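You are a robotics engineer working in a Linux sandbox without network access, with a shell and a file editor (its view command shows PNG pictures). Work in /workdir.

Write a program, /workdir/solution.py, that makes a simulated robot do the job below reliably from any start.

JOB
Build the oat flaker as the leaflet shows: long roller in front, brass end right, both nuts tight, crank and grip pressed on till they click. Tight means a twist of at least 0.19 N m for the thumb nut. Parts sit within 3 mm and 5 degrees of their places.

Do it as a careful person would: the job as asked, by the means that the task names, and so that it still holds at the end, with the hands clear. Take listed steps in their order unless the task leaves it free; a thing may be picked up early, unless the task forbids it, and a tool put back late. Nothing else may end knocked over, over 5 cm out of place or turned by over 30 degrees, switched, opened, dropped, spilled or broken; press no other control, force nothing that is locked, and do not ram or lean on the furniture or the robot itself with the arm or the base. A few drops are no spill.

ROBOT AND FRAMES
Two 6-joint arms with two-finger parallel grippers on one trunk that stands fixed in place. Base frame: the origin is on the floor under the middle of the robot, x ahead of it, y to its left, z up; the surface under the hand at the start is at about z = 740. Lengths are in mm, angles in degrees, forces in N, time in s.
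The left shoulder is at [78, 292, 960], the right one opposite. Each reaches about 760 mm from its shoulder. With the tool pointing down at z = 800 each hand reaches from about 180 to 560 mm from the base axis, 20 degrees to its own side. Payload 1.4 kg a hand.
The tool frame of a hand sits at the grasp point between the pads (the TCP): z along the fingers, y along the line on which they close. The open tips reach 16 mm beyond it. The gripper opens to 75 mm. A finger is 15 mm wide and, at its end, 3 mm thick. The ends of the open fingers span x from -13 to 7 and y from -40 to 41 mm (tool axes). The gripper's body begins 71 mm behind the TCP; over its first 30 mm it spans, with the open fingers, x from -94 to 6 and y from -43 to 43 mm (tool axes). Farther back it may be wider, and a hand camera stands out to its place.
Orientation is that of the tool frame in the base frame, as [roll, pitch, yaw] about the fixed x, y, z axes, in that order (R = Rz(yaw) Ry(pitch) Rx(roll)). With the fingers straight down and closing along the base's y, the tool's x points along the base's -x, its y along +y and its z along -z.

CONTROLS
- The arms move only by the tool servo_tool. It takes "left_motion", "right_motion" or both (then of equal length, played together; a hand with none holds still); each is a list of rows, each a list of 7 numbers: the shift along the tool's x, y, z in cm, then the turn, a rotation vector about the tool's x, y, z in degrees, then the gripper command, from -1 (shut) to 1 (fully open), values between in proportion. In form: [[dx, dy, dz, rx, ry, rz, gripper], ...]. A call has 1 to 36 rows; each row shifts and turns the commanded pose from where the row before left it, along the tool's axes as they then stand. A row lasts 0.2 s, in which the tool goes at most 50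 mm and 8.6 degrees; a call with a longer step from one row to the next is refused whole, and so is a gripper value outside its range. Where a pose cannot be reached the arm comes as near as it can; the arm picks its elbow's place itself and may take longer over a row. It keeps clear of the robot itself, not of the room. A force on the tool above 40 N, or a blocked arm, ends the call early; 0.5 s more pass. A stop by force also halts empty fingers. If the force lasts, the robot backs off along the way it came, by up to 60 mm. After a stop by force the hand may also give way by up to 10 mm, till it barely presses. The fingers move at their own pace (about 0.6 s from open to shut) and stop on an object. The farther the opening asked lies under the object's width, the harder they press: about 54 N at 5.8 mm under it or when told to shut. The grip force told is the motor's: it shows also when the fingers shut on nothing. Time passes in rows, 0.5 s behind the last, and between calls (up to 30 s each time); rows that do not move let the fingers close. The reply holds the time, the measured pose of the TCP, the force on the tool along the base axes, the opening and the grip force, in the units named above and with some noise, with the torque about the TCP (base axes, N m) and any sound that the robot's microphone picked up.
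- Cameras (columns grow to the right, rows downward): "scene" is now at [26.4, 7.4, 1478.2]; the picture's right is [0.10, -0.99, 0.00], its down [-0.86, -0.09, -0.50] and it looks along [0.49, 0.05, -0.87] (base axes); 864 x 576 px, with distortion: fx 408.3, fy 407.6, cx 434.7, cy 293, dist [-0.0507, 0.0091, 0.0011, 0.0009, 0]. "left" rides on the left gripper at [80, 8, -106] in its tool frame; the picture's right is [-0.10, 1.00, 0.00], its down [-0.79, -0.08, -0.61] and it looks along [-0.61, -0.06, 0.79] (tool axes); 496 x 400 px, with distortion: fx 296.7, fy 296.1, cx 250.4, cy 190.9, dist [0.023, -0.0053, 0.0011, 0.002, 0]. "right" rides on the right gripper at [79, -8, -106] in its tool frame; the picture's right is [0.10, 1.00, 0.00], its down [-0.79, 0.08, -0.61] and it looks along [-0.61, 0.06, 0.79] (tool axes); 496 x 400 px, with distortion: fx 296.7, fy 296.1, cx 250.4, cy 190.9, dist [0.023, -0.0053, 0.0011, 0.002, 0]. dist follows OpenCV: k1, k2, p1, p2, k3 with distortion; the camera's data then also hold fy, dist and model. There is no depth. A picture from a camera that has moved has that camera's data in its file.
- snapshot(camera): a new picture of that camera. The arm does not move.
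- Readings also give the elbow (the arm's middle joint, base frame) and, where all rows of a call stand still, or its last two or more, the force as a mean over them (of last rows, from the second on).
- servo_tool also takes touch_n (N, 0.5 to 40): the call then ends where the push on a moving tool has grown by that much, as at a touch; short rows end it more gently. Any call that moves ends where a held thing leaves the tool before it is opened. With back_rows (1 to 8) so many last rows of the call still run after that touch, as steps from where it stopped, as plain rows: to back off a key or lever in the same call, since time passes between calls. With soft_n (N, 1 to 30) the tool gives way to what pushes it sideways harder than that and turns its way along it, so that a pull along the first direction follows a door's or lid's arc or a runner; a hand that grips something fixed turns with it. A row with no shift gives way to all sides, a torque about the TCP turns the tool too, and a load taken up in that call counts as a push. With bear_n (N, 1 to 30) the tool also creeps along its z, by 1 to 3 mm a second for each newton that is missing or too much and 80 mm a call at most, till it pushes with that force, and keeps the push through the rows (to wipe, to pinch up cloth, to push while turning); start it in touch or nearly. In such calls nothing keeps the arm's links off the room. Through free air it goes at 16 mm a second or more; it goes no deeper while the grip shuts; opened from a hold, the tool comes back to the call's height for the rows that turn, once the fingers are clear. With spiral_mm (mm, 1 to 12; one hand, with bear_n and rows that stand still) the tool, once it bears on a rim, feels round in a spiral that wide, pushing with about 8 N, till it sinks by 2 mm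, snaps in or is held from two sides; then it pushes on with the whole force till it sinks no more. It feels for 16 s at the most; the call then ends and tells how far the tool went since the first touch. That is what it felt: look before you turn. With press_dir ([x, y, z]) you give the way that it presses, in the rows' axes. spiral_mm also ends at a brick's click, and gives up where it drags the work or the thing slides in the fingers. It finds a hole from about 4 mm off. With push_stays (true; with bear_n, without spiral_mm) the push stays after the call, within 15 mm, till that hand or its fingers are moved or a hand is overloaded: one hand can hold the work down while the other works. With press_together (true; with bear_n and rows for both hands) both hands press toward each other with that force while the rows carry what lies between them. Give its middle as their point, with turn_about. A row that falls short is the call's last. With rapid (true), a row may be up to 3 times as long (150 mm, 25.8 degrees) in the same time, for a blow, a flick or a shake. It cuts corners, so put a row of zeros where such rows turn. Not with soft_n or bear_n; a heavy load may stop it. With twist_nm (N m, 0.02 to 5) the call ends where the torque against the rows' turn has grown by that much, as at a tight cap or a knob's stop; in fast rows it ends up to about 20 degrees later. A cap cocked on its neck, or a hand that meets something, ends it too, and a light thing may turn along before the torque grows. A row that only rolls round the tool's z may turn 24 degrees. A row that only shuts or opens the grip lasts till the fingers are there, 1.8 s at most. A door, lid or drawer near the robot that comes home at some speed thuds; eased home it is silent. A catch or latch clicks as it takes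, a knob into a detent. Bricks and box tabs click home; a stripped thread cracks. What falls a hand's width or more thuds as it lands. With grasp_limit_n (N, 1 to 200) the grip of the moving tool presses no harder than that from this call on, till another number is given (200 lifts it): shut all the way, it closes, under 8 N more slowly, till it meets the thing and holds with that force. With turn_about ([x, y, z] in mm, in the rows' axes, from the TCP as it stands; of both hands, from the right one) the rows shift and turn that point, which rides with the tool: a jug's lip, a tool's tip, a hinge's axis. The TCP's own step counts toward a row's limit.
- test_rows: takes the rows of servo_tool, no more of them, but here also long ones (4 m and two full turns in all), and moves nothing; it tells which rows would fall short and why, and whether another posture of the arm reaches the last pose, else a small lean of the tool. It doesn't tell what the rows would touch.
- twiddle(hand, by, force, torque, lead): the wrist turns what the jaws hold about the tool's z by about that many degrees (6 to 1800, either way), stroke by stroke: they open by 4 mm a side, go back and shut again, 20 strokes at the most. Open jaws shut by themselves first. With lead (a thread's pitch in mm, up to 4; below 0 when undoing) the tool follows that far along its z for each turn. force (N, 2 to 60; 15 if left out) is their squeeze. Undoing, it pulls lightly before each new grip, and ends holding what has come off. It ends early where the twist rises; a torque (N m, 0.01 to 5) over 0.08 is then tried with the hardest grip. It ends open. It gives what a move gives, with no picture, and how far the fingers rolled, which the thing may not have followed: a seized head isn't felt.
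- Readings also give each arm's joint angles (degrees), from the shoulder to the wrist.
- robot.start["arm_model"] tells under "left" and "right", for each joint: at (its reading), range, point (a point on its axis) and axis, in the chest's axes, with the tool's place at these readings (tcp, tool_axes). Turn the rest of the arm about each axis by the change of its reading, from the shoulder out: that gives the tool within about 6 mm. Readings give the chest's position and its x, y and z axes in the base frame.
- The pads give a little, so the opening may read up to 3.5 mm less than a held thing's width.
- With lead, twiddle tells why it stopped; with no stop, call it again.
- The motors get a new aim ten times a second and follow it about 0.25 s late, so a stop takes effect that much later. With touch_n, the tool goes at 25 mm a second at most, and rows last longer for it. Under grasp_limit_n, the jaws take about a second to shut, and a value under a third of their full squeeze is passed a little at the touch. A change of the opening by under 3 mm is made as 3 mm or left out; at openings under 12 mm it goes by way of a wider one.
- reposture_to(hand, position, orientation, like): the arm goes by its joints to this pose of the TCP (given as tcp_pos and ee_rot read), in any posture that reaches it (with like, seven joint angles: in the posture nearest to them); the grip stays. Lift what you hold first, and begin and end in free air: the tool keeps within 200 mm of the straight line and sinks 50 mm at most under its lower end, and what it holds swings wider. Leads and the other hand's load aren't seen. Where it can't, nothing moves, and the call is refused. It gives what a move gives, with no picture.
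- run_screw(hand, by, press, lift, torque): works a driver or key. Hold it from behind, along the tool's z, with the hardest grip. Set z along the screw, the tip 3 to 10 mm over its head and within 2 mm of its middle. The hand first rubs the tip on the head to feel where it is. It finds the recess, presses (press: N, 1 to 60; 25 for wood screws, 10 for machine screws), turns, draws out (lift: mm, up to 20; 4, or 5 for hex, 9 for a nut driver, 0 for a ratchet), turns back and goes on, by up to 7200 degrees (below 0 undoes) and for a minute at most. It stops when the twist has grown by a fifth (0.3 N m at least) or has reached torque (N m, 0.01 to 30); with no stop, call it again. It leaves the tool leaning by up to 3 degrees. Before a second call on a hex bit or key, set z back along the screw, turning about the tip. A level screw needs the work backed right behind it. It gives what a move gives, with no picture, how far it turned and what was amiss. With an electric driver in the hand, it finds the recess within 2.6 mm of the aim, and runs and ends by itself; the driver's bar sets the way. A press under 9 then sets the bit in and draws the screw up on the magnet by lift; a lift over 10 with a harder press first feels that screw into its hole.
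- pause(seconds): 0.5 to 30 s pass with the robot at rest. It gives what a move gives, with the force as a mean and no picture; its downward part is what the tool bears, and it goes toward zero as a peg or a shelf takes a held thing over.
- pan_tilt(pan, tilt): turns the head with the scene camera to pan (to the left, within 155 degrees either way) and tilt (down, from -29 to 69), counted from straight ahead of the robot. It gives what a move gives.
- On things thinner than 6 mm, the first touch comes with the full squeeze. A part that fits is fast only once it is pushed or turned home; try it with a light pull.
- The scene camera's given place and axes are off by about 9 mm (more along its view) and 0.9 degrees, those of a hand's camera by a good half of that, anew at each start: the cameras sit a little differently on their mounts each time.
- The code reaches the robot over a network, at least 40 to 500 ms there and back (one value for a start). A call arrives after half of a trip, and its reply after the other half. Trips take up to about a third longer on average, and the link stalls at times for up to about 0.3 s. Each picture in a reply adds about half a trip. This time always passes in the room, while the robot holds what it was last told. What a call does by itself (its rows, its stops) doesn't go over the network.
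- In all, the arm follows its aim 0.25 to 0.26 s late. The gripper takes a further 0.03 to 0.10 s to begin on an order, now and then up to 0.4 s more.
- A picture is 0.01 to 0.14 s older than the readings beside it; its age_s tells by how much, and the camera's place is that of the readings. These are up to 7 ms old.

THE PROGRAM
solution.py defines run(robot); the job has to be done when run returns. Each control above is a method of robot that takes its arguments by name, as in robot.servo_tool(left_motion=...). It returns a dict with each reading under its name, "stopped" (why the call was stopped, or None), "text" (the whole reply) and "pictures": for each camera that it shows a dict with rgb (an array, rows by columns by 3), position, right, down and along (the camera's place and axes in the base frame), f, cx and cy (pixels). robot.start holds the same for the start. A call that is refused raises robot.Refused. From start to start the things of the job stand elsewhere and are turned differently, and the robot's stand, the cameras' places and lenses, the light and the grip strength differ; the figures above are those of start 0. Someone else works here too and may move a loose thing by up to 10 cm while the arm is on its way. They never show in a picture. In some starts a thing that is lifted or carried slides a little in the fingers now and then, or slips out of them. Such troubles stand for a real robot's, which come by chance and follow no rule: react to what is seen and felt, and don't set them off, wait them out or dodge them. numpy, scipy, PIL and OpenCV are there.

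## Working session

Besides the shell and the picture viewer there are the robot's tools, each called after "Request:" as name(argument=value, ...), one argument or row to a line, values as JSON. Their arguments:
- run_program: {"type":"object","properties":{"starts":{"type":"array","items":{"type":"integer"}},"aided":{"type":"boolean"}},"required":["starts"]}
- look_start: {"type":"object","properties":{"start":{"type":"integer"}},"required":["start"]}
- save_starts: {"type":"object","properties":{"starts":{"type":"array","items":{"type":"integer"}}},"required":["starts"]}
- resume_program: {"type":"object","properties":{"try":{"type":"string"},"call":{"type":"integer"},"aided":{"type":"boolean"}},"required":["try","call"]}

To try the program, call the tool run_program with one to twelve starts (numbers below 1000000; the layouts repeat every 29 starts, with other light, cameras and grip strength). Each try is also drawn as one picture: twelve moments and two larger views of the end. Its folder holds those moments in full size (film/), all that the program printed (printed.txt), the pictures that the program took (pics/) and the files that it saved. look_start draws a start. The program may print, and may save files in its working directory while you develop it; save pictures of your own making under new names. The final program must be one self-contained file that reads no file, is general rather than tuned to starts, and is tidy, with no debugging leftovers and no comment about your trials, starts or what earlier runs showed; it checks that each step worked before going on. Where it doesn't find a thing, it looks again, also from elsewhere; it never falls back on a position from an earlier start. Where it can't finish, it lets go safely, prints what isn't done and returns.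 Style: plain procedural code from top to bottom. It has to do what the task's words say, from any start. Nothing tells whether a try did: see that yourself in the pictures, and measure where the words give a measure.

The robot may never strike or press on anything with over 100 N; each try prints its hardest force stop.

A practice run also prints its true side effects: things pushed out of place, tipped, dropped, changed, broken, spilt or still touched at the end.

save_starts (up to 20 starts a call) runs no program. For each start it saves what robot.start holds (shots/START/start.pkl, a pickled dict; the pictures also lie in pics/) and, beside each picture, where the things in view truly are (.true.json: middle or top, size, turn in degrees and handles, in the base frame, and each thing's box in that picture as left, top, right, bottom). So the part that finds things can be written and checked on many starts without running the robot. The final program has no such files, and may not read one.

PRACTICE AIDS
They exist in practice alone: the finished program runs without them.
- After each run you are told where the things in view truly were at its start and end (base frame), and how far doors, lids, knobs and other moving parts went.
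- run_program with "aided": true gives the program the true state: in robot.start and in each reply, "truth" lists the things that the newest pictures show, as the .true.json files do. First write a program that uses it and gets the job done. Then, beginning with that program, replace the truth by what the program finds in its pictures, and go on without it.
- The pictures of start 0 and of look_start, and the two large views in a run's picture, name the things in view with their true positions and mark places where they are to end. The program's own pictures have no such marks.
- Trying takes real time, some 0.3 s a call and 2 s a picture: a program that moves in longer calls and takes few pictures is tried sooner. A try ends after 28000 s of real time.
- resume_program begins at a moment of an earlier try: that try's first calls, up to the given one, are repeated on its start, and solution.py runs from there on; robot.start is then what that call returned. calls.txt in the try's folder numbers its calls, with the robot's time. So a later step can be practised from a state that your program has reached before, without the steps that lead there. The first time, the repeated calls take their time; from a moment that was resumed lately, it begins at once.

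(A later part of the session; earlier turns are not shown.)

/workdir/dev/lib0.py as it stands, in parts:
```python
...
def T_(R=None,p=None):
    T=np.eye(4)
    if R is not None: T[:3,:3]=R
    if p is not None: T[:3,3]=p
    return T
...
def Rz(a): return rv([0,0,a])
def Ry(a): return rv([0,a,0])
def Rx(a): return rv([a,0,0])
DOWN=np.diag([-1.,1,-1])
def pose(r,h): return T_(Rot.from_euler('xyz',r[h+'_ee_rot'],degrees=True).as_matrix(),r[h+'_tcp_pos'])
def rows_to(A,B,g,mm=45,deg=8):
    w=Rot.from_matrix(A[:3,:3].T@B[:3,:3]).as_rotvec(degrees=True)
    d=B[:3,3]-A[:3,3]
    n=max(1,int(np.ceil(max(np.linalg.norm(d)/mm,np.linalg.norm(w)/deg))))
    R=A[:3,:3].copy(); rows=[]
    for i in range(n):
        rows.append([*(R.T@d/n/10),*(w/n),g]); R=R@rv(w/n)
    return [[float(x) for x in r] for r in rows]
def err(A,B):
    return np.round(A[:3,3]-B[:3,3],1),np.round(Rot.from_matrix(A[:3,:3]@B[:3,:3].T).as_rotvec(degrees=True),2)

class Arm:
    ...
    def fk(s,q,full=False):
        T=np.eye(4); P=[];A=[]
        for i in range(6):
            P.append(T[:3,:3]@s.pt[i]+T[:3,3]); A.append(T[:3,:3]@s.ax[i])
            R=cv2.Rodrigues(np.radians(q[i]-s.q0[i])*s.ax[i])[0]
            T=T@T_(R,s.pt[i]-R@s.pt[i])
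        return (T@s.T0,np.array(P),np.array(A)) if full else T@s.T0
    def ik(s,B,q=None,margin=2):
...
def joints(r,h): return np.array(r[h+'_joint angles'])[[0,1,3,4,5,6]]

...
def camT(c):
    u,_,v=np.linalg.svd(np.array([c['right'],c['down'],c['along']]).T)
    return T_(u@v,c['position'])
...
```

View /tmp/m.png

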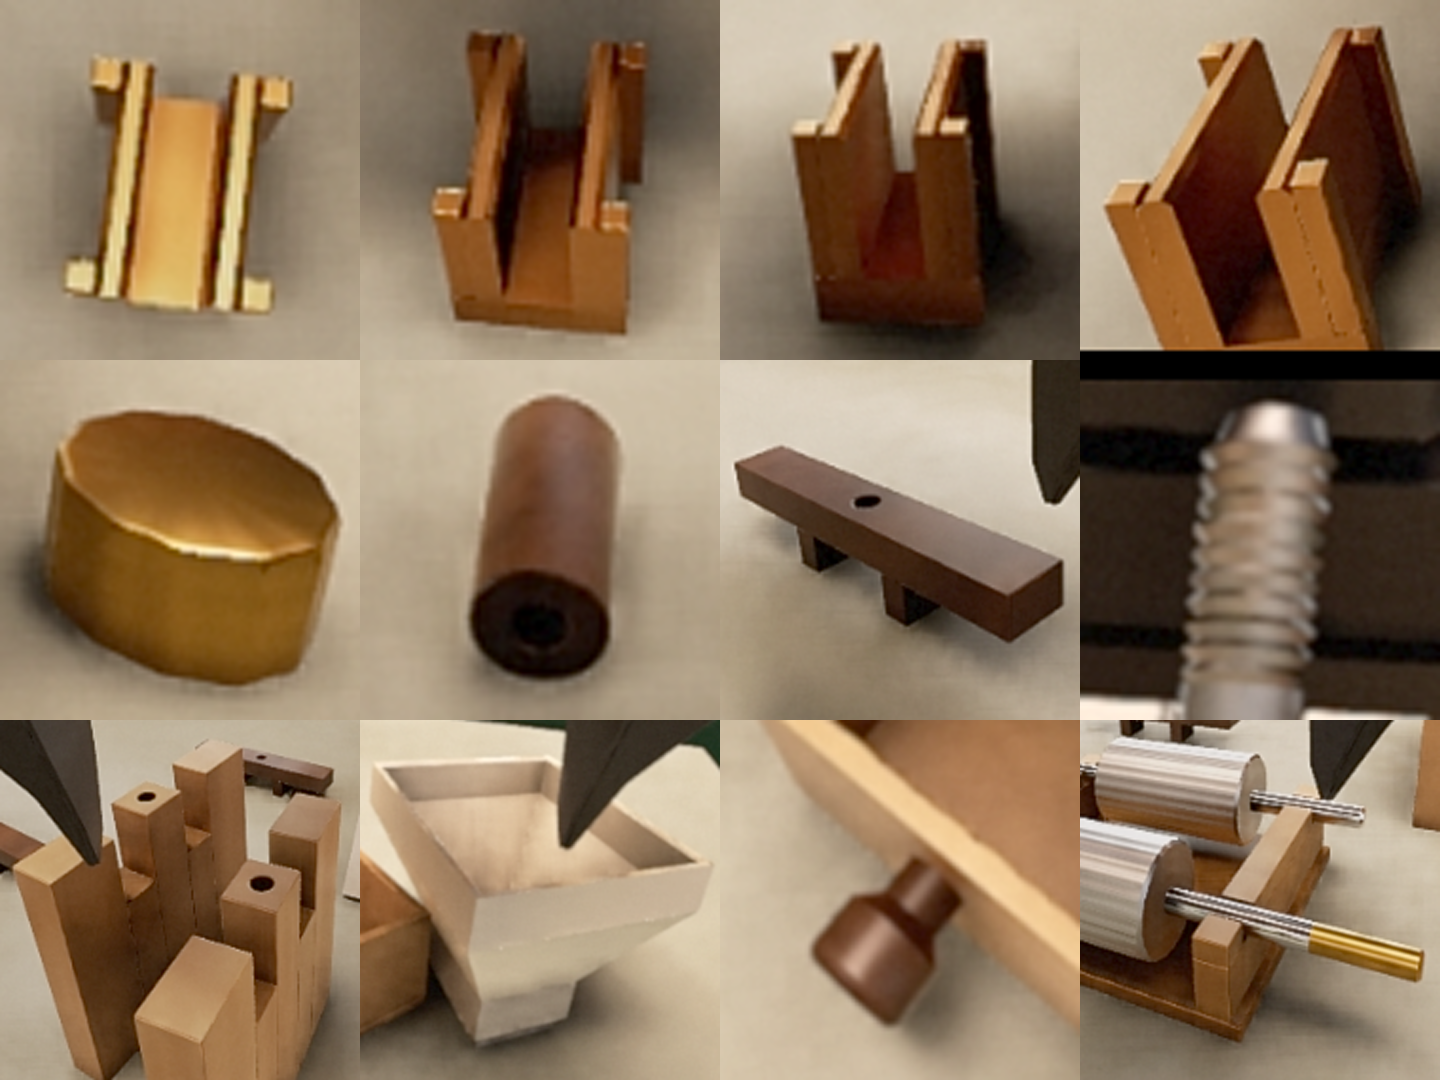

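```bash
cd /workdir/dev; cat > geo.py <<'E'
from scipy.spatial import ConvexHull
from scipy import ndimage

def solid(points, colour, smooth=False):
    points=np.array(points,float); hull=ConvexHull(points)
    planes,label=np.unique(np.round(hull.equations,4)+0.,axis=0,return_inverse=True)
    label=label.ravel(); edges=[]
    for i,tri in enumerate(hull.simplices):
        for k,j in enumerate(hull.neighbors[i]):
            n1,n2=planes[label[i],:3],planes[label[j],:3]
            if i<j and n1@n2<.9999:
                a,b=points[np.delete(tri,k)]
                edges.append((a,b,n1,n2,smooth and n1@n2>.8))
    return dict(points=points[hull.vertices],planes=planes,edges=edges,colour=colour)
def box(x,y,z,colour):
    x,y,z=[(-a,a) if np.isscalar(a) else a for a in (x,y,z)]
    return solid([[a,b,c] for a in x for b in y for c in z],colour)
def ring(axis,centre,r,at,n=20):
    a=np.arange(n)*2*np.pi/n
    return np.insert(np.c_[centre[0]+r*np.cos(a),centre[1]+r*np.sin(a)],axis,at,axis=1)
def rod(axis,centre,r,span,colour,r2=None):
    return solid(np.vstack([ring(axis,centre,r,span[0]),ring(axis,centre,r2 or r,span[1])]),colour,True)
def stack_planes(solids):
    out=np.zeros((len(solids),max(len(s['planes']) for s in solids),4)); out[:,:,3]=-1e6
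    for i,s in enumerate(solids): out[i,:len(s['planes'])]=s['planes']
    return out
def depth_in(planes,P):
    "signed distance (lower bound outside) of points to each solid"
    return (P@planes[:,:,:3].transpose(0,2,1)+planes[:,None,:,3]).max(2)
def make_part(solids,holes=(),step=3.):
    planes=stack_planes(solids); rows=[]; eid=0; E=[]
    colours=np.array([s['colour'] for s in solids])
    for s in solids:
        for a,b,n1,n2,smooth in s['edges']:
            L=np.linalg.norm(b-a); n=max(1,int(round(L/step)))
            for f in (np.arange(n)+.5)/n: rows.append(np.r_[a+(b-a)*f,(b-a)/L,n1,n2,smooth,eid,L/n])
            eid+=1; E.append((a,b))
    rows=np.array(rows)
    u=rows[:,6:9]; v=np.cross(rows[:,3:6],u); ang=(np.arange(12)+.5)*np.pi/6
    around=rows[:,None,:3]+.3*(np.cos(ang)[:,None]*u[:,None]+np.sin(ang)[:,None]*v[:,None])
    d=depth_in(planes,around.reshape(-1,3)); inside=(d.min(0)<0).reshape(-1,12)
    col=colours[d.argmin(0)].reshape(-1,12)
    mixed=np.array([len(set(c[i]))>1 for c,i in zip(col,inside)])
    count=inside.sum(1)
    rows=rows[(count<12)&((count!=6)|mixed|(rows[:,12]>0))]
    _,first=np.unique(np.round(rows[:,:3]/.5),axis=0,return_index=True); rows=rows[np.sort(first)]
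    for axis,centre,r,at in holes:
        P=ring(axis,centre,r,at,12); t=np.roll(P,-1,0)-np.roll(P,1,0); t/=np.linalg.norm(t,axis=1)[:,None]
        rows=np.vstack([rows,np.c_[P,t,np.zeros((12,7)),np.full(12,eid),np.full(12,r/2)]]); eid+=1; E.append((P[0],P[6]))
    pts=np.vstack([s['points'] for s in solids]); mid=(pts.min(0)+pts.max(0))/2
    return dict(solids=solids,planes=planes,edge=rows,E=E,mid=mid,radius=np.linalg.norm(pts-mid,axis=1).max(),points=pts)
def apply(T,P): return P@T[:3,:3].T+T[:3,3]
def inv(T): return T_(T[:3,:3].T,-T[:3,:3].T@T[:3,3])
def blocked(part,T,P,shrink=.2):
    "which of the points P (camera frame) the part at pose T hides from the camera"
    out=np.zeros(len(P),bool); c=apply(T,part['mid'])
    t=np.clip(P@c/(P*P).sum(1),0,1); near=np.linalg.norm(P*t[:,None]-c,axis=1)<part['radius']
    if not near.any(): return out
    o=-T[:3,:3].T@T[:3,3]; D=P[near]@T[:3,:3]; pl=part['planes']
    num=-(pl[:,:,:3]@o+pl[:,:,3]+shrink)[:,:,None]; den=pl[:,:,:3]@D.T
    t=num/np.where(np.abs(den)<1e-9,1e-9,den)
    lo=np.where(den<=-1e-9,t,0).max(1); hi=np.where(den>-1e-9,t,1).min(1)
    out[near]=(np.maximum(lo,0)<np.minimum(hi,1)).any(0)
    return out
def pixels(cam,Q):
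    x=Q[...,0]/Q[...,2]; y=Q[...,1]/Q[...,2]; k1,k2,p1,p2,_=cam['dist']; r=np.minimum(x*x+y*y,2.5); g=1+k1*r+k2*r*r
    return np.stack([cam['f']*(x*g+2*p1*x*y+p2*(r+2*x*x))+cam['cx'],cam['fy']*(y*g+p1*(r+2*y*y)+2*p2*x*y)+cam['cy']],-1)
def seen_edges(cam,part,T,others=()):
    e=part['edge']; Q=apply(T,e[:,:3]); R=T[:3,:3]
    a=(e[:,6:9]@R.T*Q).sum(1); b=(e[:,9:12]@R.T*Q).sum(1)
    ok=(Q[:,2]>15)&((e[:,12]==0)|(a*b<0))
    Q[:,2]=np.maximum(Q[:,2],1); uv=pixels(cam,Q); H,W=cam['rgb'].shape[:2]
    ok&=(uv[:,0]>2)&(uv[:,0]<W-3)&(uv[:,1]>2)&(uv[:,1]<H-3)
    idx=np.flatnonzero(ok)
    for p,U in [(part,T),*others]:
        if len(idx): idx=idx[~blocked(p,U,Q[idx])]
    t=pixels(cam,Q[idx]+.1*e[idx,3:6]@R.T)-uv[idx]; L=np.linalg.norm(t,axis=1)+1e-9
    return idx,uv[idx],np.c_[-t[:,1],t[:,0]]/L[:,None],L*10*e[idx,14]
def prep(cam):
    if 'tone' not in cam:
        cam['tone']=cv2.GaussianBlur(np.log(cam['rgb'].astype(np.float32)+30),(0,0),.6)
    return cam
def profile(cam,uv,nrm,R):
    s=np.arange(-R-1,R+1.01,.5); acc=0
    for k in (-1.2,0,1.2):
        g=(uv[:,None]+s[None,:,None]*nrm[:,None]+k*np.c_[nrm[:,1],-nrm[:,0]][:,None]).astype(np.float32)
        acc=acc+cv2.remap(cam['lin'] if 'lin' in cam else cam['tone'],g[...,0],g[...,1],cv2.INTER_LINEAR,borderMode=cv2.BORDER_REPLICATE)/3
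    return s[1:-1],acc
def peaks(cam,uv,nrm,R):
    s,acc=profile(cam,uv,nrm,R)
    lin=np.exp(acc); d=(lin[:,2:]-lin[:,:-2]); G=np.linalg.norm(d,axis=2)
    a,b,c=G[:,:-2],G[:,1:-1],G[:,2:]
    pk=(b>a)&(b>=c); pos=s[1:-1]+.25*(a-c)/np.minimum(a-2*b+c,-1e-6)*pk
    rel=b/lin[:,2:-2].mean(2)
    return pos,np.where(pk,rel**2/(rel**2+.06**2),0)
def twist(d):
    return T_(cv2.Rodrigues(np.array(d[3:],float))[0],d[:3])
def jac(cam,T,P,nrm):
    Q=apply(T,P); z=Q[:,2]
    g=np.c_[cam['f']*nrm[:,0]/z,cam['fy']*nrm[:,1]/z,-(cam['f']*nrm[:,0]*Q[:,0]+cam['fy']*nrm[:,1]*Q[:,1])/z**2]@T[:3,:3]
    return np.c_[g,np.cross(P,g)]
def untwist(T): return np.r_[T[:3,3],cv2.Rodrigues(T[:3,:3])[0].ravel()]
def fit(cam,part,T0,sig,others=(),start=None,widths=(4,2,1)):
    prep(cam); W=np.diag(1/np.r_[sig[:3],np.radians(sig[3:])]**2); T=T0.copy() if start is None else start.copy()
    for w0 in widths:
        idx,uv,nrm,L=seen_edges(cam,part,T,others)
        if len(idx)<6: return T,0,None
        pos,st=peaks(cam,uv,nrm,int(2.5*w0+1)); P=part['edge'][idx,:3]; base=np.minimum(L/6,1)
        for w in (w0,w0*.8,w0*.65):
            cur=((pixels(cam,apply(T,P))-uv)*nrm).sum(1); r=pos-cur[:,None]
            sc=st*np.exp(-.5*(r/w)**2); k=sc.argmax(1); i=np.arange(len(k)); r=r[i,k]; q=sc[i,k]
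            J=jac(cam,T,P,nrm); wt=q*base/max(w,.7)**2; H=J.T@(J*wt[:,None])
            T=T@twist(np.linalg.solve(H+W,J.T@(wt*r)-W@untwist(inv(T0)@T)))
    return T,(q*base).sum()/base.sum(),dict(idx=idx,r=r,q=q,J=J,H=H,n=base.sum(),wt=q*base)
def draw(cam,items,scale=3,others=(),pad=25,roi=None):
    im=cv2.resize(np.clip(255*(cam['rgb'][:,:,::-1]/255.)**.75,0,255).astype(np.uint8),None,fx=scale,fy=scale,interpolation=cv2.INTER_CUBIC); al=[]
    for k,(part,T) in enumerate(items):
        idx,uv,nrm,L=seen_edges(cam,part,T,[x for j,x in enumerate(items) if j!=k]+list(others)); al.append(uv)
        for p in uv: cv2.circle(im,tuple(np.round(((p+.5)*scale-.5)*8).astype(int)),8 if scale>1.5 else 5,(255,255,0),-1,cv2.LINE_AA,3)
    al=np.vstack(al)
    if pad is not None and len(al):
        c=(al.min(0)+al.max(0))/2; h=(al.max(0)-al.min(0)).max()/2+pad
        B=1000; im=cv2.copyMakeBorder(im,B,B,B,B,cv2.BORDER_CONSTANT)
        a=((c-h)*scale).astype(int)+B; b=((c+h)*scale).astype(int)+B; im=im[a[1]:b[1],a[0]:b[0]]
    return np.ascontiguousarray(im[::-1,::-1]) if cam['rgb'].shape[1]==496 else im
def sheet(ims,cols,size=380,f='/tmp/m.png'):
    ims=[cv2.resize(i,(size,size*i.shape[0]//i.shape[1]),interpolation=cv2.INTER_AREA) for i in ims]
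    H=max(i.shape[0] for i in ims); M=np.zeros(((len(ims)+cols-1)//cols*H,cols*size,3),np.uint8)
    for k,i in enumerate(ims): M[k//cols*H:k//cols*H+i.shape[0],k%cols*size:(k%cols+1)*size]=i
    cv2.imwrite(f,M)
E
cat > e2.py <<'E'
CAM={'left':np.array([80,8,-106.]),'right':np.array([79,-8,-106.])}
def run(robot):
    r=robot.start
    log=[];mv=[]
    arms={h:Arm(r['arm_model'][h],np.array([0,0,960.])) for h in ('left','right')}
    cmd={h:pose(r,h) for h in arms}; G={h:1 for h in arms}
    def go(h,B,g=None):
        nonlocal r
        if g is not None: G[h]=g
        q0=arms[h].ik(cmd[h],joints(r,h),0)[0]; q1=arms[h].ik(B)[0]
        n=int(max(np.abs(q1-q0).max()/5,np.linalg.norm(B[:3,3]-cmd[h][:3,3])/35,1))+1
        rows=[];A=cmd[h]
        for k in range(1,n+1):
            C=arms[h].fk(q0+(q1-q0)*k/n) if k<n else B
            rows+=rows_to(A,C,G[h]);A=C
        for k in range(0,len(rows),36):
            r=robot.servo_tool(**{h+'_motion':rows[k:k+36]})
        cmd[h]=B
        e=err(pose(r,h),B)
        mv.append(dict(h=h,cmd=B,r={k:v for k,v in r.items() if k not in('pictures','truth')}))
        if np.linalg.norm(e[0])>15 or r['stopped']: mv[-1]['short']=1; cmd[h]=pose(r,h)
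    def snap(h,tag):
        s=robot.snapshot(camera=h); log.append(dict(tag=tag,h=h,pic=s['pictures'][h],truth=s['truth'],r={k:v for k,v in r.items() if k not in('pictures','text')}))
    rng=np.random.default_rng(0)
    base=[np.array(x['centre']) for x in r['truth'] if x['name']=='flaker base'][0]-[0,0,50]
    park={'left':T_(Rz(40)@DOWN,[220,520,990]),'right':T_(Rz(-40)@DOWN,[220,-520,990])}
    for h in arms: go(h,park[h])
    snap('scene','scene')
    for h in arms:
        for g in (1,0,-1):
            go(h,park[h],g); r=robot.pause(seconds=1); snap(h,'fingers')
        G[h]=1; n=0
        while n<14:
            az=np.degrees(np.arctan2(base[1]-(300 if h=='left' else -300),base[0]-60))
            R=Rz(az+rng.uniform(-70,70))@Ry(-rng.uniform(-15,35))@Rx(rng.uniform(-30,30))@DOWN
            d=R@Ry(-rng.uniform(18,30))@Rx(rng.uniform(-10,10))@np.array([0,0,1.])
            p=base-d*rng.uniform(260,420)-R@CAM[h]
            low=min((p+R@np.array(v))[2] for v in ([0,45,16],[0,-45,16],[-100,50,-70],[-100,-50,-70],[100,0,-90]))
            if low<925 or p[0]>base[0]+30 or p[0]<230: continue
            if arms[h].ik(T_(R,p),margin=6)[1]>.5: continue
            go(h,T_(R,p)); snap(h,'base'); n+=1
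        go(h,park[h])
    pickle.dump((log,robot.start['arm_model'],mv),open('log.pkl','wb'))
E
cat lib0.py e2.py > ../solution.py
```

```text
(no output)
```

Request:
run_program(
  starts=[11,24,1],
  aided=true,
)

```text
start 11: the program ran to its end; ended at 123 s after 79 calls; force stops 0; side effects: none; picture: runs/006_start11/film.png
truly, at the start (base frame, mm): flaker base middle [465.0, 74.0, 815.0], turned -101.0 degrees; flaker cheek middle [520.0, 224.0, 792.0], turned -91.0 degrees; bearing keeper middle [597.0, 442.0, 752.0], turned 157.0 degrees; bronze bearing middle [270.0, -63.0, 755.0], turned 176.0 degrees; bronze bearing middle [444.0, 371.0, 755.0], turned 103.0 degrees; flaker cheek middle [590.0, 269.0, 792.0], turned -86.0 degrees; bearing keeper middle [290.0, 154.0, 752.0], turned 21.0 degrees; bronze bearing middle [581.0, 156.0, 755.0], turned 105.0 degrees; bronze bearing middle [431.0, 239.0, 755.0], turned -75.0 degrees; long roller middle [301.0, 318.0, 768.0], turned -172.0 degrees; short roller middle [369.0, 341.0, 768.0], turned -172.0 degrees; flaker deck middle [509.0, -122.0, 744.0], turned -64.0 degrees; flaker hopper middle [617.0, -276.0, 784.0], turned -89.0 degrees; flaker hopper lid middle [385.0, -352.0, 757.0], turned 90.0 degrees; flake box middle [329.0, -213.0, 762.0], turned 95.0 degrees; thumb nut middle [306.0, 55.0, 748.0], turned 28.0 degrees
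truly, at the end (base frame, mm): flaker base middle [465.0, 74.0, 815.0], turned -101.0 degrees; flaker cheek middle [520.0, 224.0, 792.0], turned -91.0 degrees; bearing keeper middle [597.0, 442.0, 752.0], turned 157.0 degrees; bronze bearing middle [270.0, -63.0, 755.0], turned 176.0 degrees; bronze bearing middle [444.0, 371.0, 755.0], turned 103.0 degrees; flaker cheek middle [590.0, 269.0, 792.0], turned -86.0 degrees; bearing keeper middle [290.0, 154.0, 752.0], turned 21.0 degrees; bronze bearing middle [581.0, 156.0, 755.0], turned 105.0 degrees; bronze bearing middle [431.0, 239.0, 755.0], turned -75.0 degrees; long roller middle [301.0, 318.0, 768.0], turned -172.0 degrees; short roller middle [369.0, 341.0, 768.0], turned -172.0 degrees; flaker deck middle [509.0, -122.0, 744.0], turned -64.0 degrees; flaker hopper middle [617.0, -276.0, 784.0], turned -89.0 degrees; flaker hopper lid middle [385.0, -352.0, 757.0], turned 90.0 degrees; flake box middle [329.0, -213.0, 762.0], turned 95.0 degrees; thumb nut middle [306.0, 55.0, 748.0], turned 28.0 degrees

start 24: the program ran to its end; ended at 130 s after 79 calls; force stops 0; side effects: none; picture: runs/006_start24/film.png
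truly, at the start (base frame, mm): flaker base middle [475.0, 100.0, 815.0], turned -90.0 degrees; flaker cheek middle [537.0, 233.0, 792.0], turned -97.0 degrees; bearing keeper middle [669.0, 402.0, 752.0], turned -95.0 degrees; bronze bearing middle [437.0, 242.0, 755.0], turned -73.0 degrees; bronze bearing middle [363.0, 157.0, 755.0], turned -100.0 degrees; flaker cheek middle [520.0, 310.0, 792.0], turned -79.0 degrees; bearing keeper middle [482.0, 445.0, 752.0], turned -22.0 degrees; bronze bearing middle [277.0, 22.0, 755.0], turned -122.0 degrees; bronze bearing middle [365.0, 229.0, 755.0], turned -68.0 degrees; long roller middle [321.0, 367.0, 768.0], turned 179.0 degrees; short roller middle [392.0, 379.0, 768.0], turned 179.0 degrees; flaker deck middle [542.0, -114.0, 744.0], turned -164.0 degrees; flaker hopper middle [518.0, -311.0, 784.0], turned 37.0 degrees; flaker hopper lid middle [353.0, -323.0, 757.0], turned 112.0 degrees; flake box middle [360.0, -129.0, 762.0], turned 98.0 degrees; thumb nut middle [342.0, 85.0, 748.0], turned 51.0 degrees
truly, at the end (base frame, mm): flaker base middle [475.0, 100.0, 815.0], turned -90.0 degrees; flaker cheek middle [537.0, 233.0, 792.0], turned -97.0 degrees; bearing keeper middle [669.0, 402.0, 752.0], turned -95.0 degrees; bronze bearing middle [437.0, 242.0, 755.0], turned -73.0 degrees; bronze bearing middle [363.0, 157.0, 755.0], turned -100.0 degrees; flaker cheek middle [520.0, 310.0, 792.0], turned -79.0 degrees; bearing keeper middle [482.0, 445.0, 752.0], turned -22.0 degrees; bronze bearing middle [277.0, 22.0, 755.0], turned -122.0 degrees; bronze bearing middle [365.0, 229.0, 755.0], turned -68.0 degrees; long roller middle [321.0, 367.0, 768.0], turned 179.0 degrees; short roller middle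 [392.0, 379.0, 768.0], turned 179.0 degrees; flaker deck middle [542.0, -114.0, 744.0], turned -164.0 degrees; flaker hopper middle [518.0, -311.0, 784.0], turned 37.0 degrees; flaker hopper lid middle [353.0, -323.0, 757.0], turned 112.0 degrees; flake box middle [360.0, -129.0, 762.0], turned 98.0 degrees; thumb nut middle [342.0, 85.0, 748.0], turned 51.0 degrees

start 1: the program ran to its end; ended at 134 s after 79 calls; force stops 0; side effects: none; picture: runs/006_start1/film.png
truly, at the start (base frame, mm): flaker base middle [527.0, 81.0, 815.0], turned -92.0 degrees; flaker cheek middle [564.0, 213.0, 792.0], turned -88.0 degrees; bearing keeper middle [710.0, 431.0, 752.0], turned 138.0 degrees; bronze bearing middle [473.0, 227.0, 755.0], turned 40.0 degrees; bronze bearing middle [355.0, 204.0, 755.0], turned 157.0 degrees; flaker cheek middle [566.0, 291.0, 792.0], turned -63.0 degrees; bearing keeper middle [578.0, 463.0, 752.0], turned 42.0 degrees; bronze bearing middle [363.0, 63.0, 755.0], turned 137.0 degrees; bronze bearing middle [377.0, -42.0, 755.0], turned 4.0 degrees; long roller middle [353.0, 321.0, 768.0], turned -175.0 degrees; short roller middle [421.0, 340.0, 768.0], turned -175.0 degrees; flaker deck middle [584.0, -134.0, 744.0], turned -82.0 degrees; flaker hopper middle [563.0, -275.0, 784.0], turned -101.0 degrees; flaker hopper lid middle [428.0, -293.0, 757.0], turned -25.0 degrees; flake box middle [430.0, -161.0, 762.0], turned -92.0 degrees; thumb nut middle [370.0, -2.0, 748.0], turned -91.0 degrees
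truly, at the end (base frame, mm): flaker base middle [527.0, 81.0, 815.0], turned -92.0 degrees; flaker cheek middle [564.0, 213.0, 792.0], turned -88.0 degrees; bearing keeper middle [710.0, 431.0, 752.0], turned 138.0 degrees; bronze bearing middle [473.0, 227.0, 755.0], turned 40.0 degrees; bronze bearing middle [355.0, 204.0, 755.0], turned 157.0 degrees; flaker cheek middle [566.0, 291.0, 792.0], turned -63.0 degrees; bearing keeper middle [578.0, 463.0, 752.0], turned 42.0 degrees; bronze bearing middle [363.0, 63.0, 755.0], turned 137.0 degrees; bronze bearing middle [377.0, -42.0, 755.0], turned 4.0 degrees; long roller middle [353.0, 321.0, 768.0], turned -175.0 degrees; short roller middle [421.0, 340.0, 768.0], turned -175.0 degrees; flaker deck middle [584.0, -134.0, 744.0], turned -82.0 degrees; flaker hopper middle [563.0, -275.0, 784.0], turned -101.0 degrees; flaker hopper lid middle [428.0, -293.0, 757.0], turned -25.0 degrees; flake box middle [430.0, -161.0, 762.0], turned -92.0 degrees; thumb nut middle [370.0, -2.0, 748.0], turned -91.0 degrees
```

```bash
cd /workdir; ls -d runs/*; for d in runs/00[678]*; do stat -c '%y %n' $d/pics/*.png | sed -n '4p;$p'; done
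```

```text
runs/003_start18
runs/004_start10
runs/005_start10
runs/006_start1
runs/006_start11
runs/006_start24
1970-01-01 00:00:00.000000000 +0000 runs/006_start1/pics/004_scene.png
1970-01-01 00:00:00.000000000 +0000 runs/006_start1/pics/097_right.png
1970-01-01 00:00:00.000000000 +0000 runs/006_start11/pics/004_scene.png
1970-01-01 00:00:00.000000000 +0000 runs/006_start11/pics/094_right.png
1970-01-01 00:00:00.000000000 +0000 runs/006_start24/pics/004_scene.png
1970-01-01 00:00:00.000000000 +0000 runs/006_start24/pics/097_right.png
```

```bash
cd /workdir/dev; cat > models.py <<'E'
def models():
    M={}
    zg,zt=10,16; gx=45; gw=9.6; gl=55.6
    M['base']=make_part([box(90,70,(0,zg),'green'),box(gx-gw,70,(zg,zt),'wood'),
        *[box(sorted((s*(gx+gw),s*90)),70,(zg,zt),'wood') for s in (-1,1)],
        *[box((s*gx-gw,s*gx+gw),sorted((t*gl,t*70)),(zg,zt),'wood') for s in (-1,1) for t in (-1,1)],
        box(30,(56,64),(zt,zt+10),'wood'),*[rod(2,(s*gx,0),4,(zg,150),'steel') for s in (-1,1)]],step=4)
    return M
E
cat > ds.py <<'E'
for f in ('lib0.py','geo.py','models.py'): exec(open('/workdir/dev/'+f).read())
np.set_printoptions(precision=2,suppress=True,linewidth=160)
M=models()
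def load(run):
    return pickle.load(open('/workdir/runs/%s/log.pkl'%run,'rb'))
def truthT(x):
    return T_(Rz(x['yaw']),[x['centre'][0],x['centre'][1],740])
E
cat > t.py <<'E'
exec(open('ds.py').read())
log,am,mv=load('006_start11')
print([m.get('short',0) for m in mv])
ims=[]
for l in log:
    if l['tag']!='base': continue
    c=l['pic']; b=[x for x in l['truth'] if x['name']=='flaker base'][0]
    T=inv(camT(c))@truthT(b)
    ims.append(draw(c,[(M['base'],T)],1.5,pad=None))
sheet(ims[:4]+ims[14:18],4,400)
E
python3 t.py
```

```text
[0, 0, 0, 0, 0, 0, 0, 0, 0, 0, 0, 0, 0, 0, 0, 0, 0, 0, 0, 0, 0, 0, 0, 0, 0, 0, 0, 0, 0, 0, 0, 0, 0, 0, 0, 0, 0, 0]
```

View /tmp/m.png

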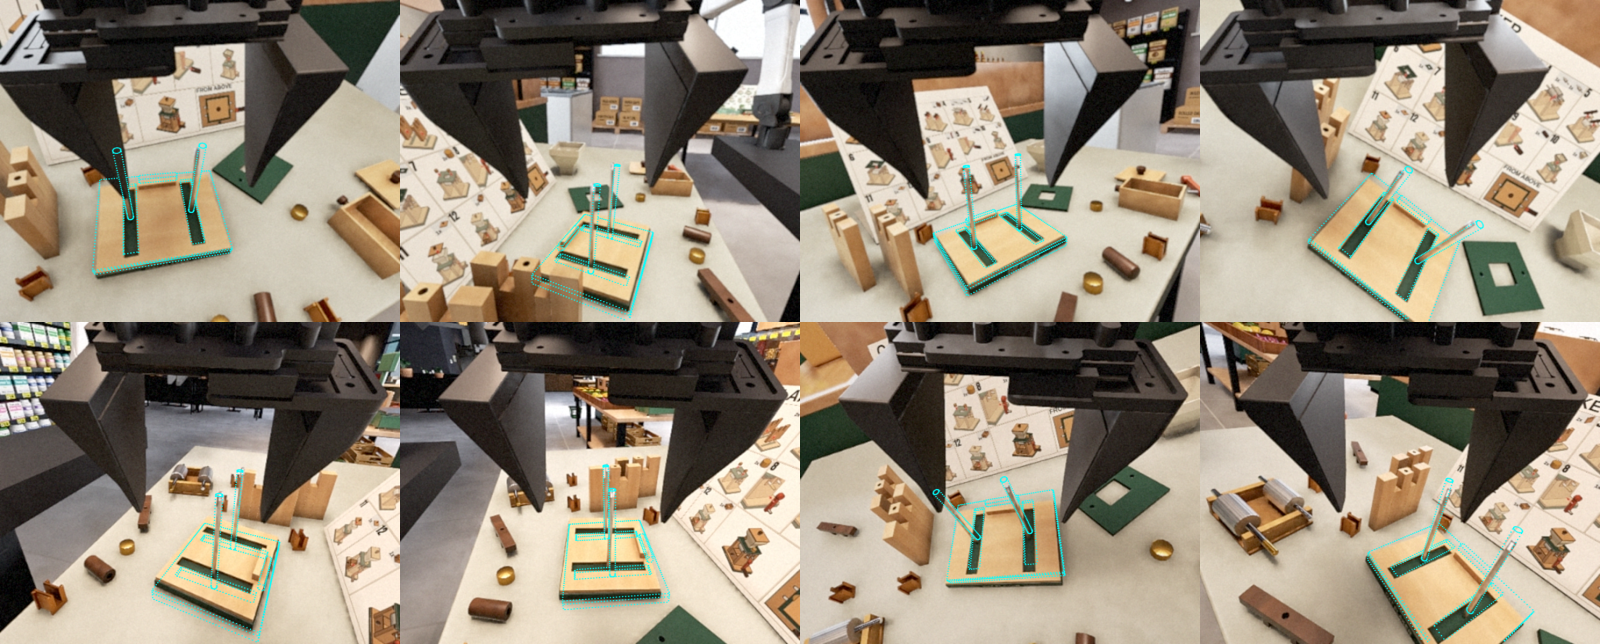

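```bash
cd /workdir/dev; cat > t.py <<'E'
exec(open('ds.py').read())
ims=[]
for run in ('006_start11','006_start24','006_start1'):
  log,am,mv=load(run)
  for l in log:
    if l['tag']!='fingers': continue
    c=l['pic']; h=l['h']; Tt=inv(pose(l['r'],h))@camT(c)
    if l['r'][h+'_grip_width']>70: print(run,h,c['f'],c['cx'],c['cy'],c['dist'],Tt[:3,3],Tt[:3,2],Tt[:3,0])
    if run=='006_start11':
        print(l['r'][h+'_grip_width'])
        im=np.clip(255*(c['rgb'][:,:,::-1]/255.)**.55,0,255).astype(np.uint8)
        w=l['r'][h+'_grip_width']/2
        for p in pixels(c,apply(inv(Tt),np.array([[0,w,0],[0,-w,0],[0,w,16],[0,-w,16.]]))): cv2.circle(im,tuple(np.round(p).astype(int)),2,(0,0,255),-1)
        ims.append(im)
sheet(ims,3,496)
E
python3 t.py
```

```text
006_start11 left 296.7 250.4 190.9 [ 0.02 -0.01  0.    0.    0.  ] [  79.78    7.57 -105.51] [-0.61 -0.06  0.79] [-0.1  1.   0. ]
75.0
38.0
0.0
006_start11 right 296.7 250.4 190.9 [ 0.02 -0.01  0.    0.    0.  ] [  79.65   -7.32 -105.72] [-0.61  0.06  0.79] [0.1 1.  0. ]
75.0
38.0
0.0
006_start24 left 296.7 250.4 190.9 [ 0.02 -0.01  0.    0.    0.  ] [  78.85    8.35 -105.61] [-0.61 -0.06  0.79] [-0.1  1.  -0. ]
006_start24 right 296.7 250.4 190.9 [ 0.02 -0.01  0.    0.    0.  ] [  78.87   -8.09 -105.84] [-0.61  0.06  0.79] [ 0.1  1.  -0. ]
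006_start1 left 296.7 250.4 190.9 [ 0.02 -0.01  0.    0.    0.  ] [  79.28    7.98 -105.5 ] [-0.61 -0.06  0.79] [-0.1  1.  -0. ]
006_start1 right 296.7 250.4 190.9 [ 0.02 -0.01  0.    0.    0.  ] [  79.28   -8.08 -105.82] [-0.61  0.06  0.79] [0.1 1.  0. ]
```

View /tmp/m.png

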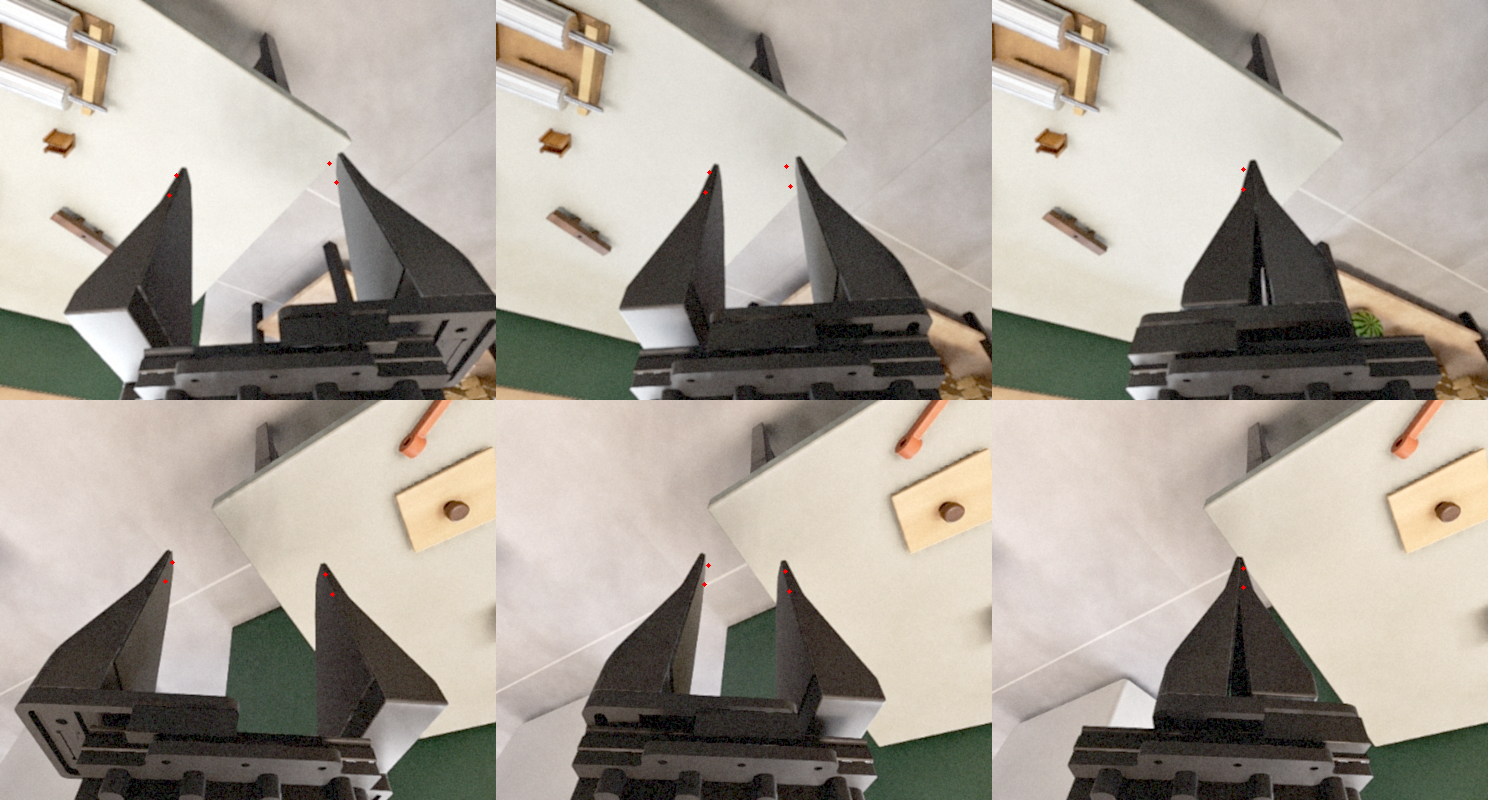

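```bash
cd /workdir/dev; python3 - <<'E'
import pickle
print({(c,pickle.load(open('../shots/%d/start.pkl'%s,'rb'))['pictures'][c]['f']) for s in range(32) for c in ('scene','left','right')})
s=open('e2.py').read()
head=s[:s.index("    rng=np.random")]
open('ehead.py','w').write(head)
open('e3.py','w').write(head+'''
    park={'left':T_(Rz(40)@DOWN,[220,520,990]),'right':T_(Rz(-40)@DOWN,[220,-520,990])}
    for h in arms: go(h,park[h])
    def aim(P,az,tilt,D):
        R=Rz(az)@Ry(-tilt)@DOWN
        d=R@Ry(-20)@np.array([0,0,1.])
        return T_(R,np.array(P)-d*D-R@CAM['right'])
    go('left',T_(DOWN,[330,130,930]))
    go('right',aim([350,130,975],90,70,270))
    for yaw,g in ((0,1),(0,-1),(-90,1),(-90,-1),(-45,1),(60,1),(85,1)):
        go('left',T_(Rz(yaw)@DOWN,[330,130,930]),g); r=robot.pause(seconds=.5); snap('right','grip'); snap('scene','grip')
    go('left',T_(DOWN,[330,130,930]),1)
    go('right',aim([340,130,935],90,70,190))
    for yaw,g in ((0,1),(0,-1),(-90,1),(-90,-1)):
        go('left',T_(Rz(yaw)@DOWN,[330,130,930]),g); r=robot.pause(seconds=.5); snap('right','tip')
    go('right',park['right'])
    mv.append('friction')
    h='left'; P=np.array([420,150,930.]); R=Ry(-20)@DOWN
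    go(h,T_(R,P),1)
    for ax in range(3):
        for d in [1]*6+[-1]*10+[2]*4:
            P[ax]+=d; go(h,T_(R,P))
    r=robot.pause(seconds=5); mv.append(dict(h=h,cmd=cmd[h],r={k:v for k,v in r.items() if k not in('pictures','truth')}))
    pickle.dump((log,robot.start['arm_model'],mv),open('log.pkl','wb'))
''')
E
cat lib0.py e3.py > ../solution.py
```

```text
{('scene', 389.8), ('scene', 448.9), ('scene', 393.4), ('scene', 445.4), ('scene', 445.0), ('scene', 372.6), ('scene', 387.5), ('scene', 486.7), ('scene', 376.2), ('scene', 478.0), ('scene', 362.0), ('right', 296.7), ('scene', 472.6), ('scene', 406.2), ('scene', 470.7), ('scene', 420.6), ('left', 296.7), ('scene', 438.6), ('scene', 444.1), ('scene', 445.2), ('scene', 431.9), ('scene', 408.3), ('scene', 455.4), ('scene', 437.6), ('scene', 452.4), ('scene', 444.2), ('scene', 479.4), ('scene', 418.4), ('scene', 458.1), ('scene', 403.1), ('scene', 366.9), ('scene', 473.1), ('scene', 375.4), ('scene', 398.2)}
```

Request:
run_program(
  starts=[18],
  aided=true,
)

```text
start 18: the program ran to its end; ended at 145 s after 109 calls; force stops 0; side effects: none; picture: runs/007_start18/film.png
truly, at the start (base frame, mm): flaker base middle [561.0, 149.0, 815.0], turned -84.0 degrees; flaker cheek middle [582.0, 324.0, 792.0], turned -81.0 degrees; bearing keeper middle [384.0, 417.0, 752.0], turned -3.0 degrees; bronze bearing middle [389.0, -91.0, 755.0], turned -109.0 degrees; bronze bearing middle [394.0, 170.0, 755.0], turned -172.0 degrees; flaker cheek middle [639.0, 409.0, 792.0], turned -75.0 degrees; bearing keeper middle [745.0, 534.0, 752.0], turned 7.0 degrees; bronze bearing middle [394.0, 5.0, 755.0], turned 40.0 degrees; bronze bearing middle [416.0, 217.0, 755.0], turned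 150.0 degrees; long roller middle [448.0, 461.0, 768.0], turned -179.0 degrees; short roller middle [518.0, 475.0, 768.0], turned -179.0 degrees; flaker deck middle [662.0, -63.0, 744.0], turned -98.0 degrees; flaker hopper middle [737.0, -235.0, 784.0], turned 140.0 degrees; flaker hopper lid middle [503.0, -189.0, 757.0], turned -92.0 degrees; flake box middle [499.0, -58.0, 762.0], turned -99.0 degrees; thumb nut middle [445.0, 146.0, 748.0], turned -102.0 degrees
truly, at the end (base frame, mm): flaker base middle [561.0, 149.0, 815.0], turned -84.0 degrees; flaker cheek middle [582.0, 324.0, 792.0], turned -81.0 degrees; bearing keeper middle [384.0, 417.0, 752.0], turned -3.0 degrees; bronze bearing middle [389.0, -91.0, 755.0], turned -109.0 degrees; bronze bearing middle [394.0, 170.0, 755.0], turned -172.0 degrees; flaker cheek middle [639.0, 409.0, 792.0], turned -75.0 degrees; bearing keeper middle [745.0, 534.0, 752.0], turned 7.0 degrees; bronze bearing middle [394.0, 5.0, 755.0], turned 40.0 degrees; bronze bearing middle [416.0, 217.0, 755.0], turned 150.0 degrees; long roller middle [448.0, 461.0, 768.0], turned -179.0 degrees; short roller middle [518.0, 475.0, 768.0], turned -179.0 degrees; flaker deck middle [662.0, -63.0, 744.0], turned -98.0 degrees; flaker hopper middle [737.0, -235.0, 784.0], turned 140.0 degrees; flaker hopper lid middle [503.0, -189.0, 757.0], turned -92.0 degrees; flake box middle [499.0, -58.0, 762.0], turned -99.0 degrees; thumb nut middle [445.0, 146.0, 748.0], turned -102.0 degrees
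```

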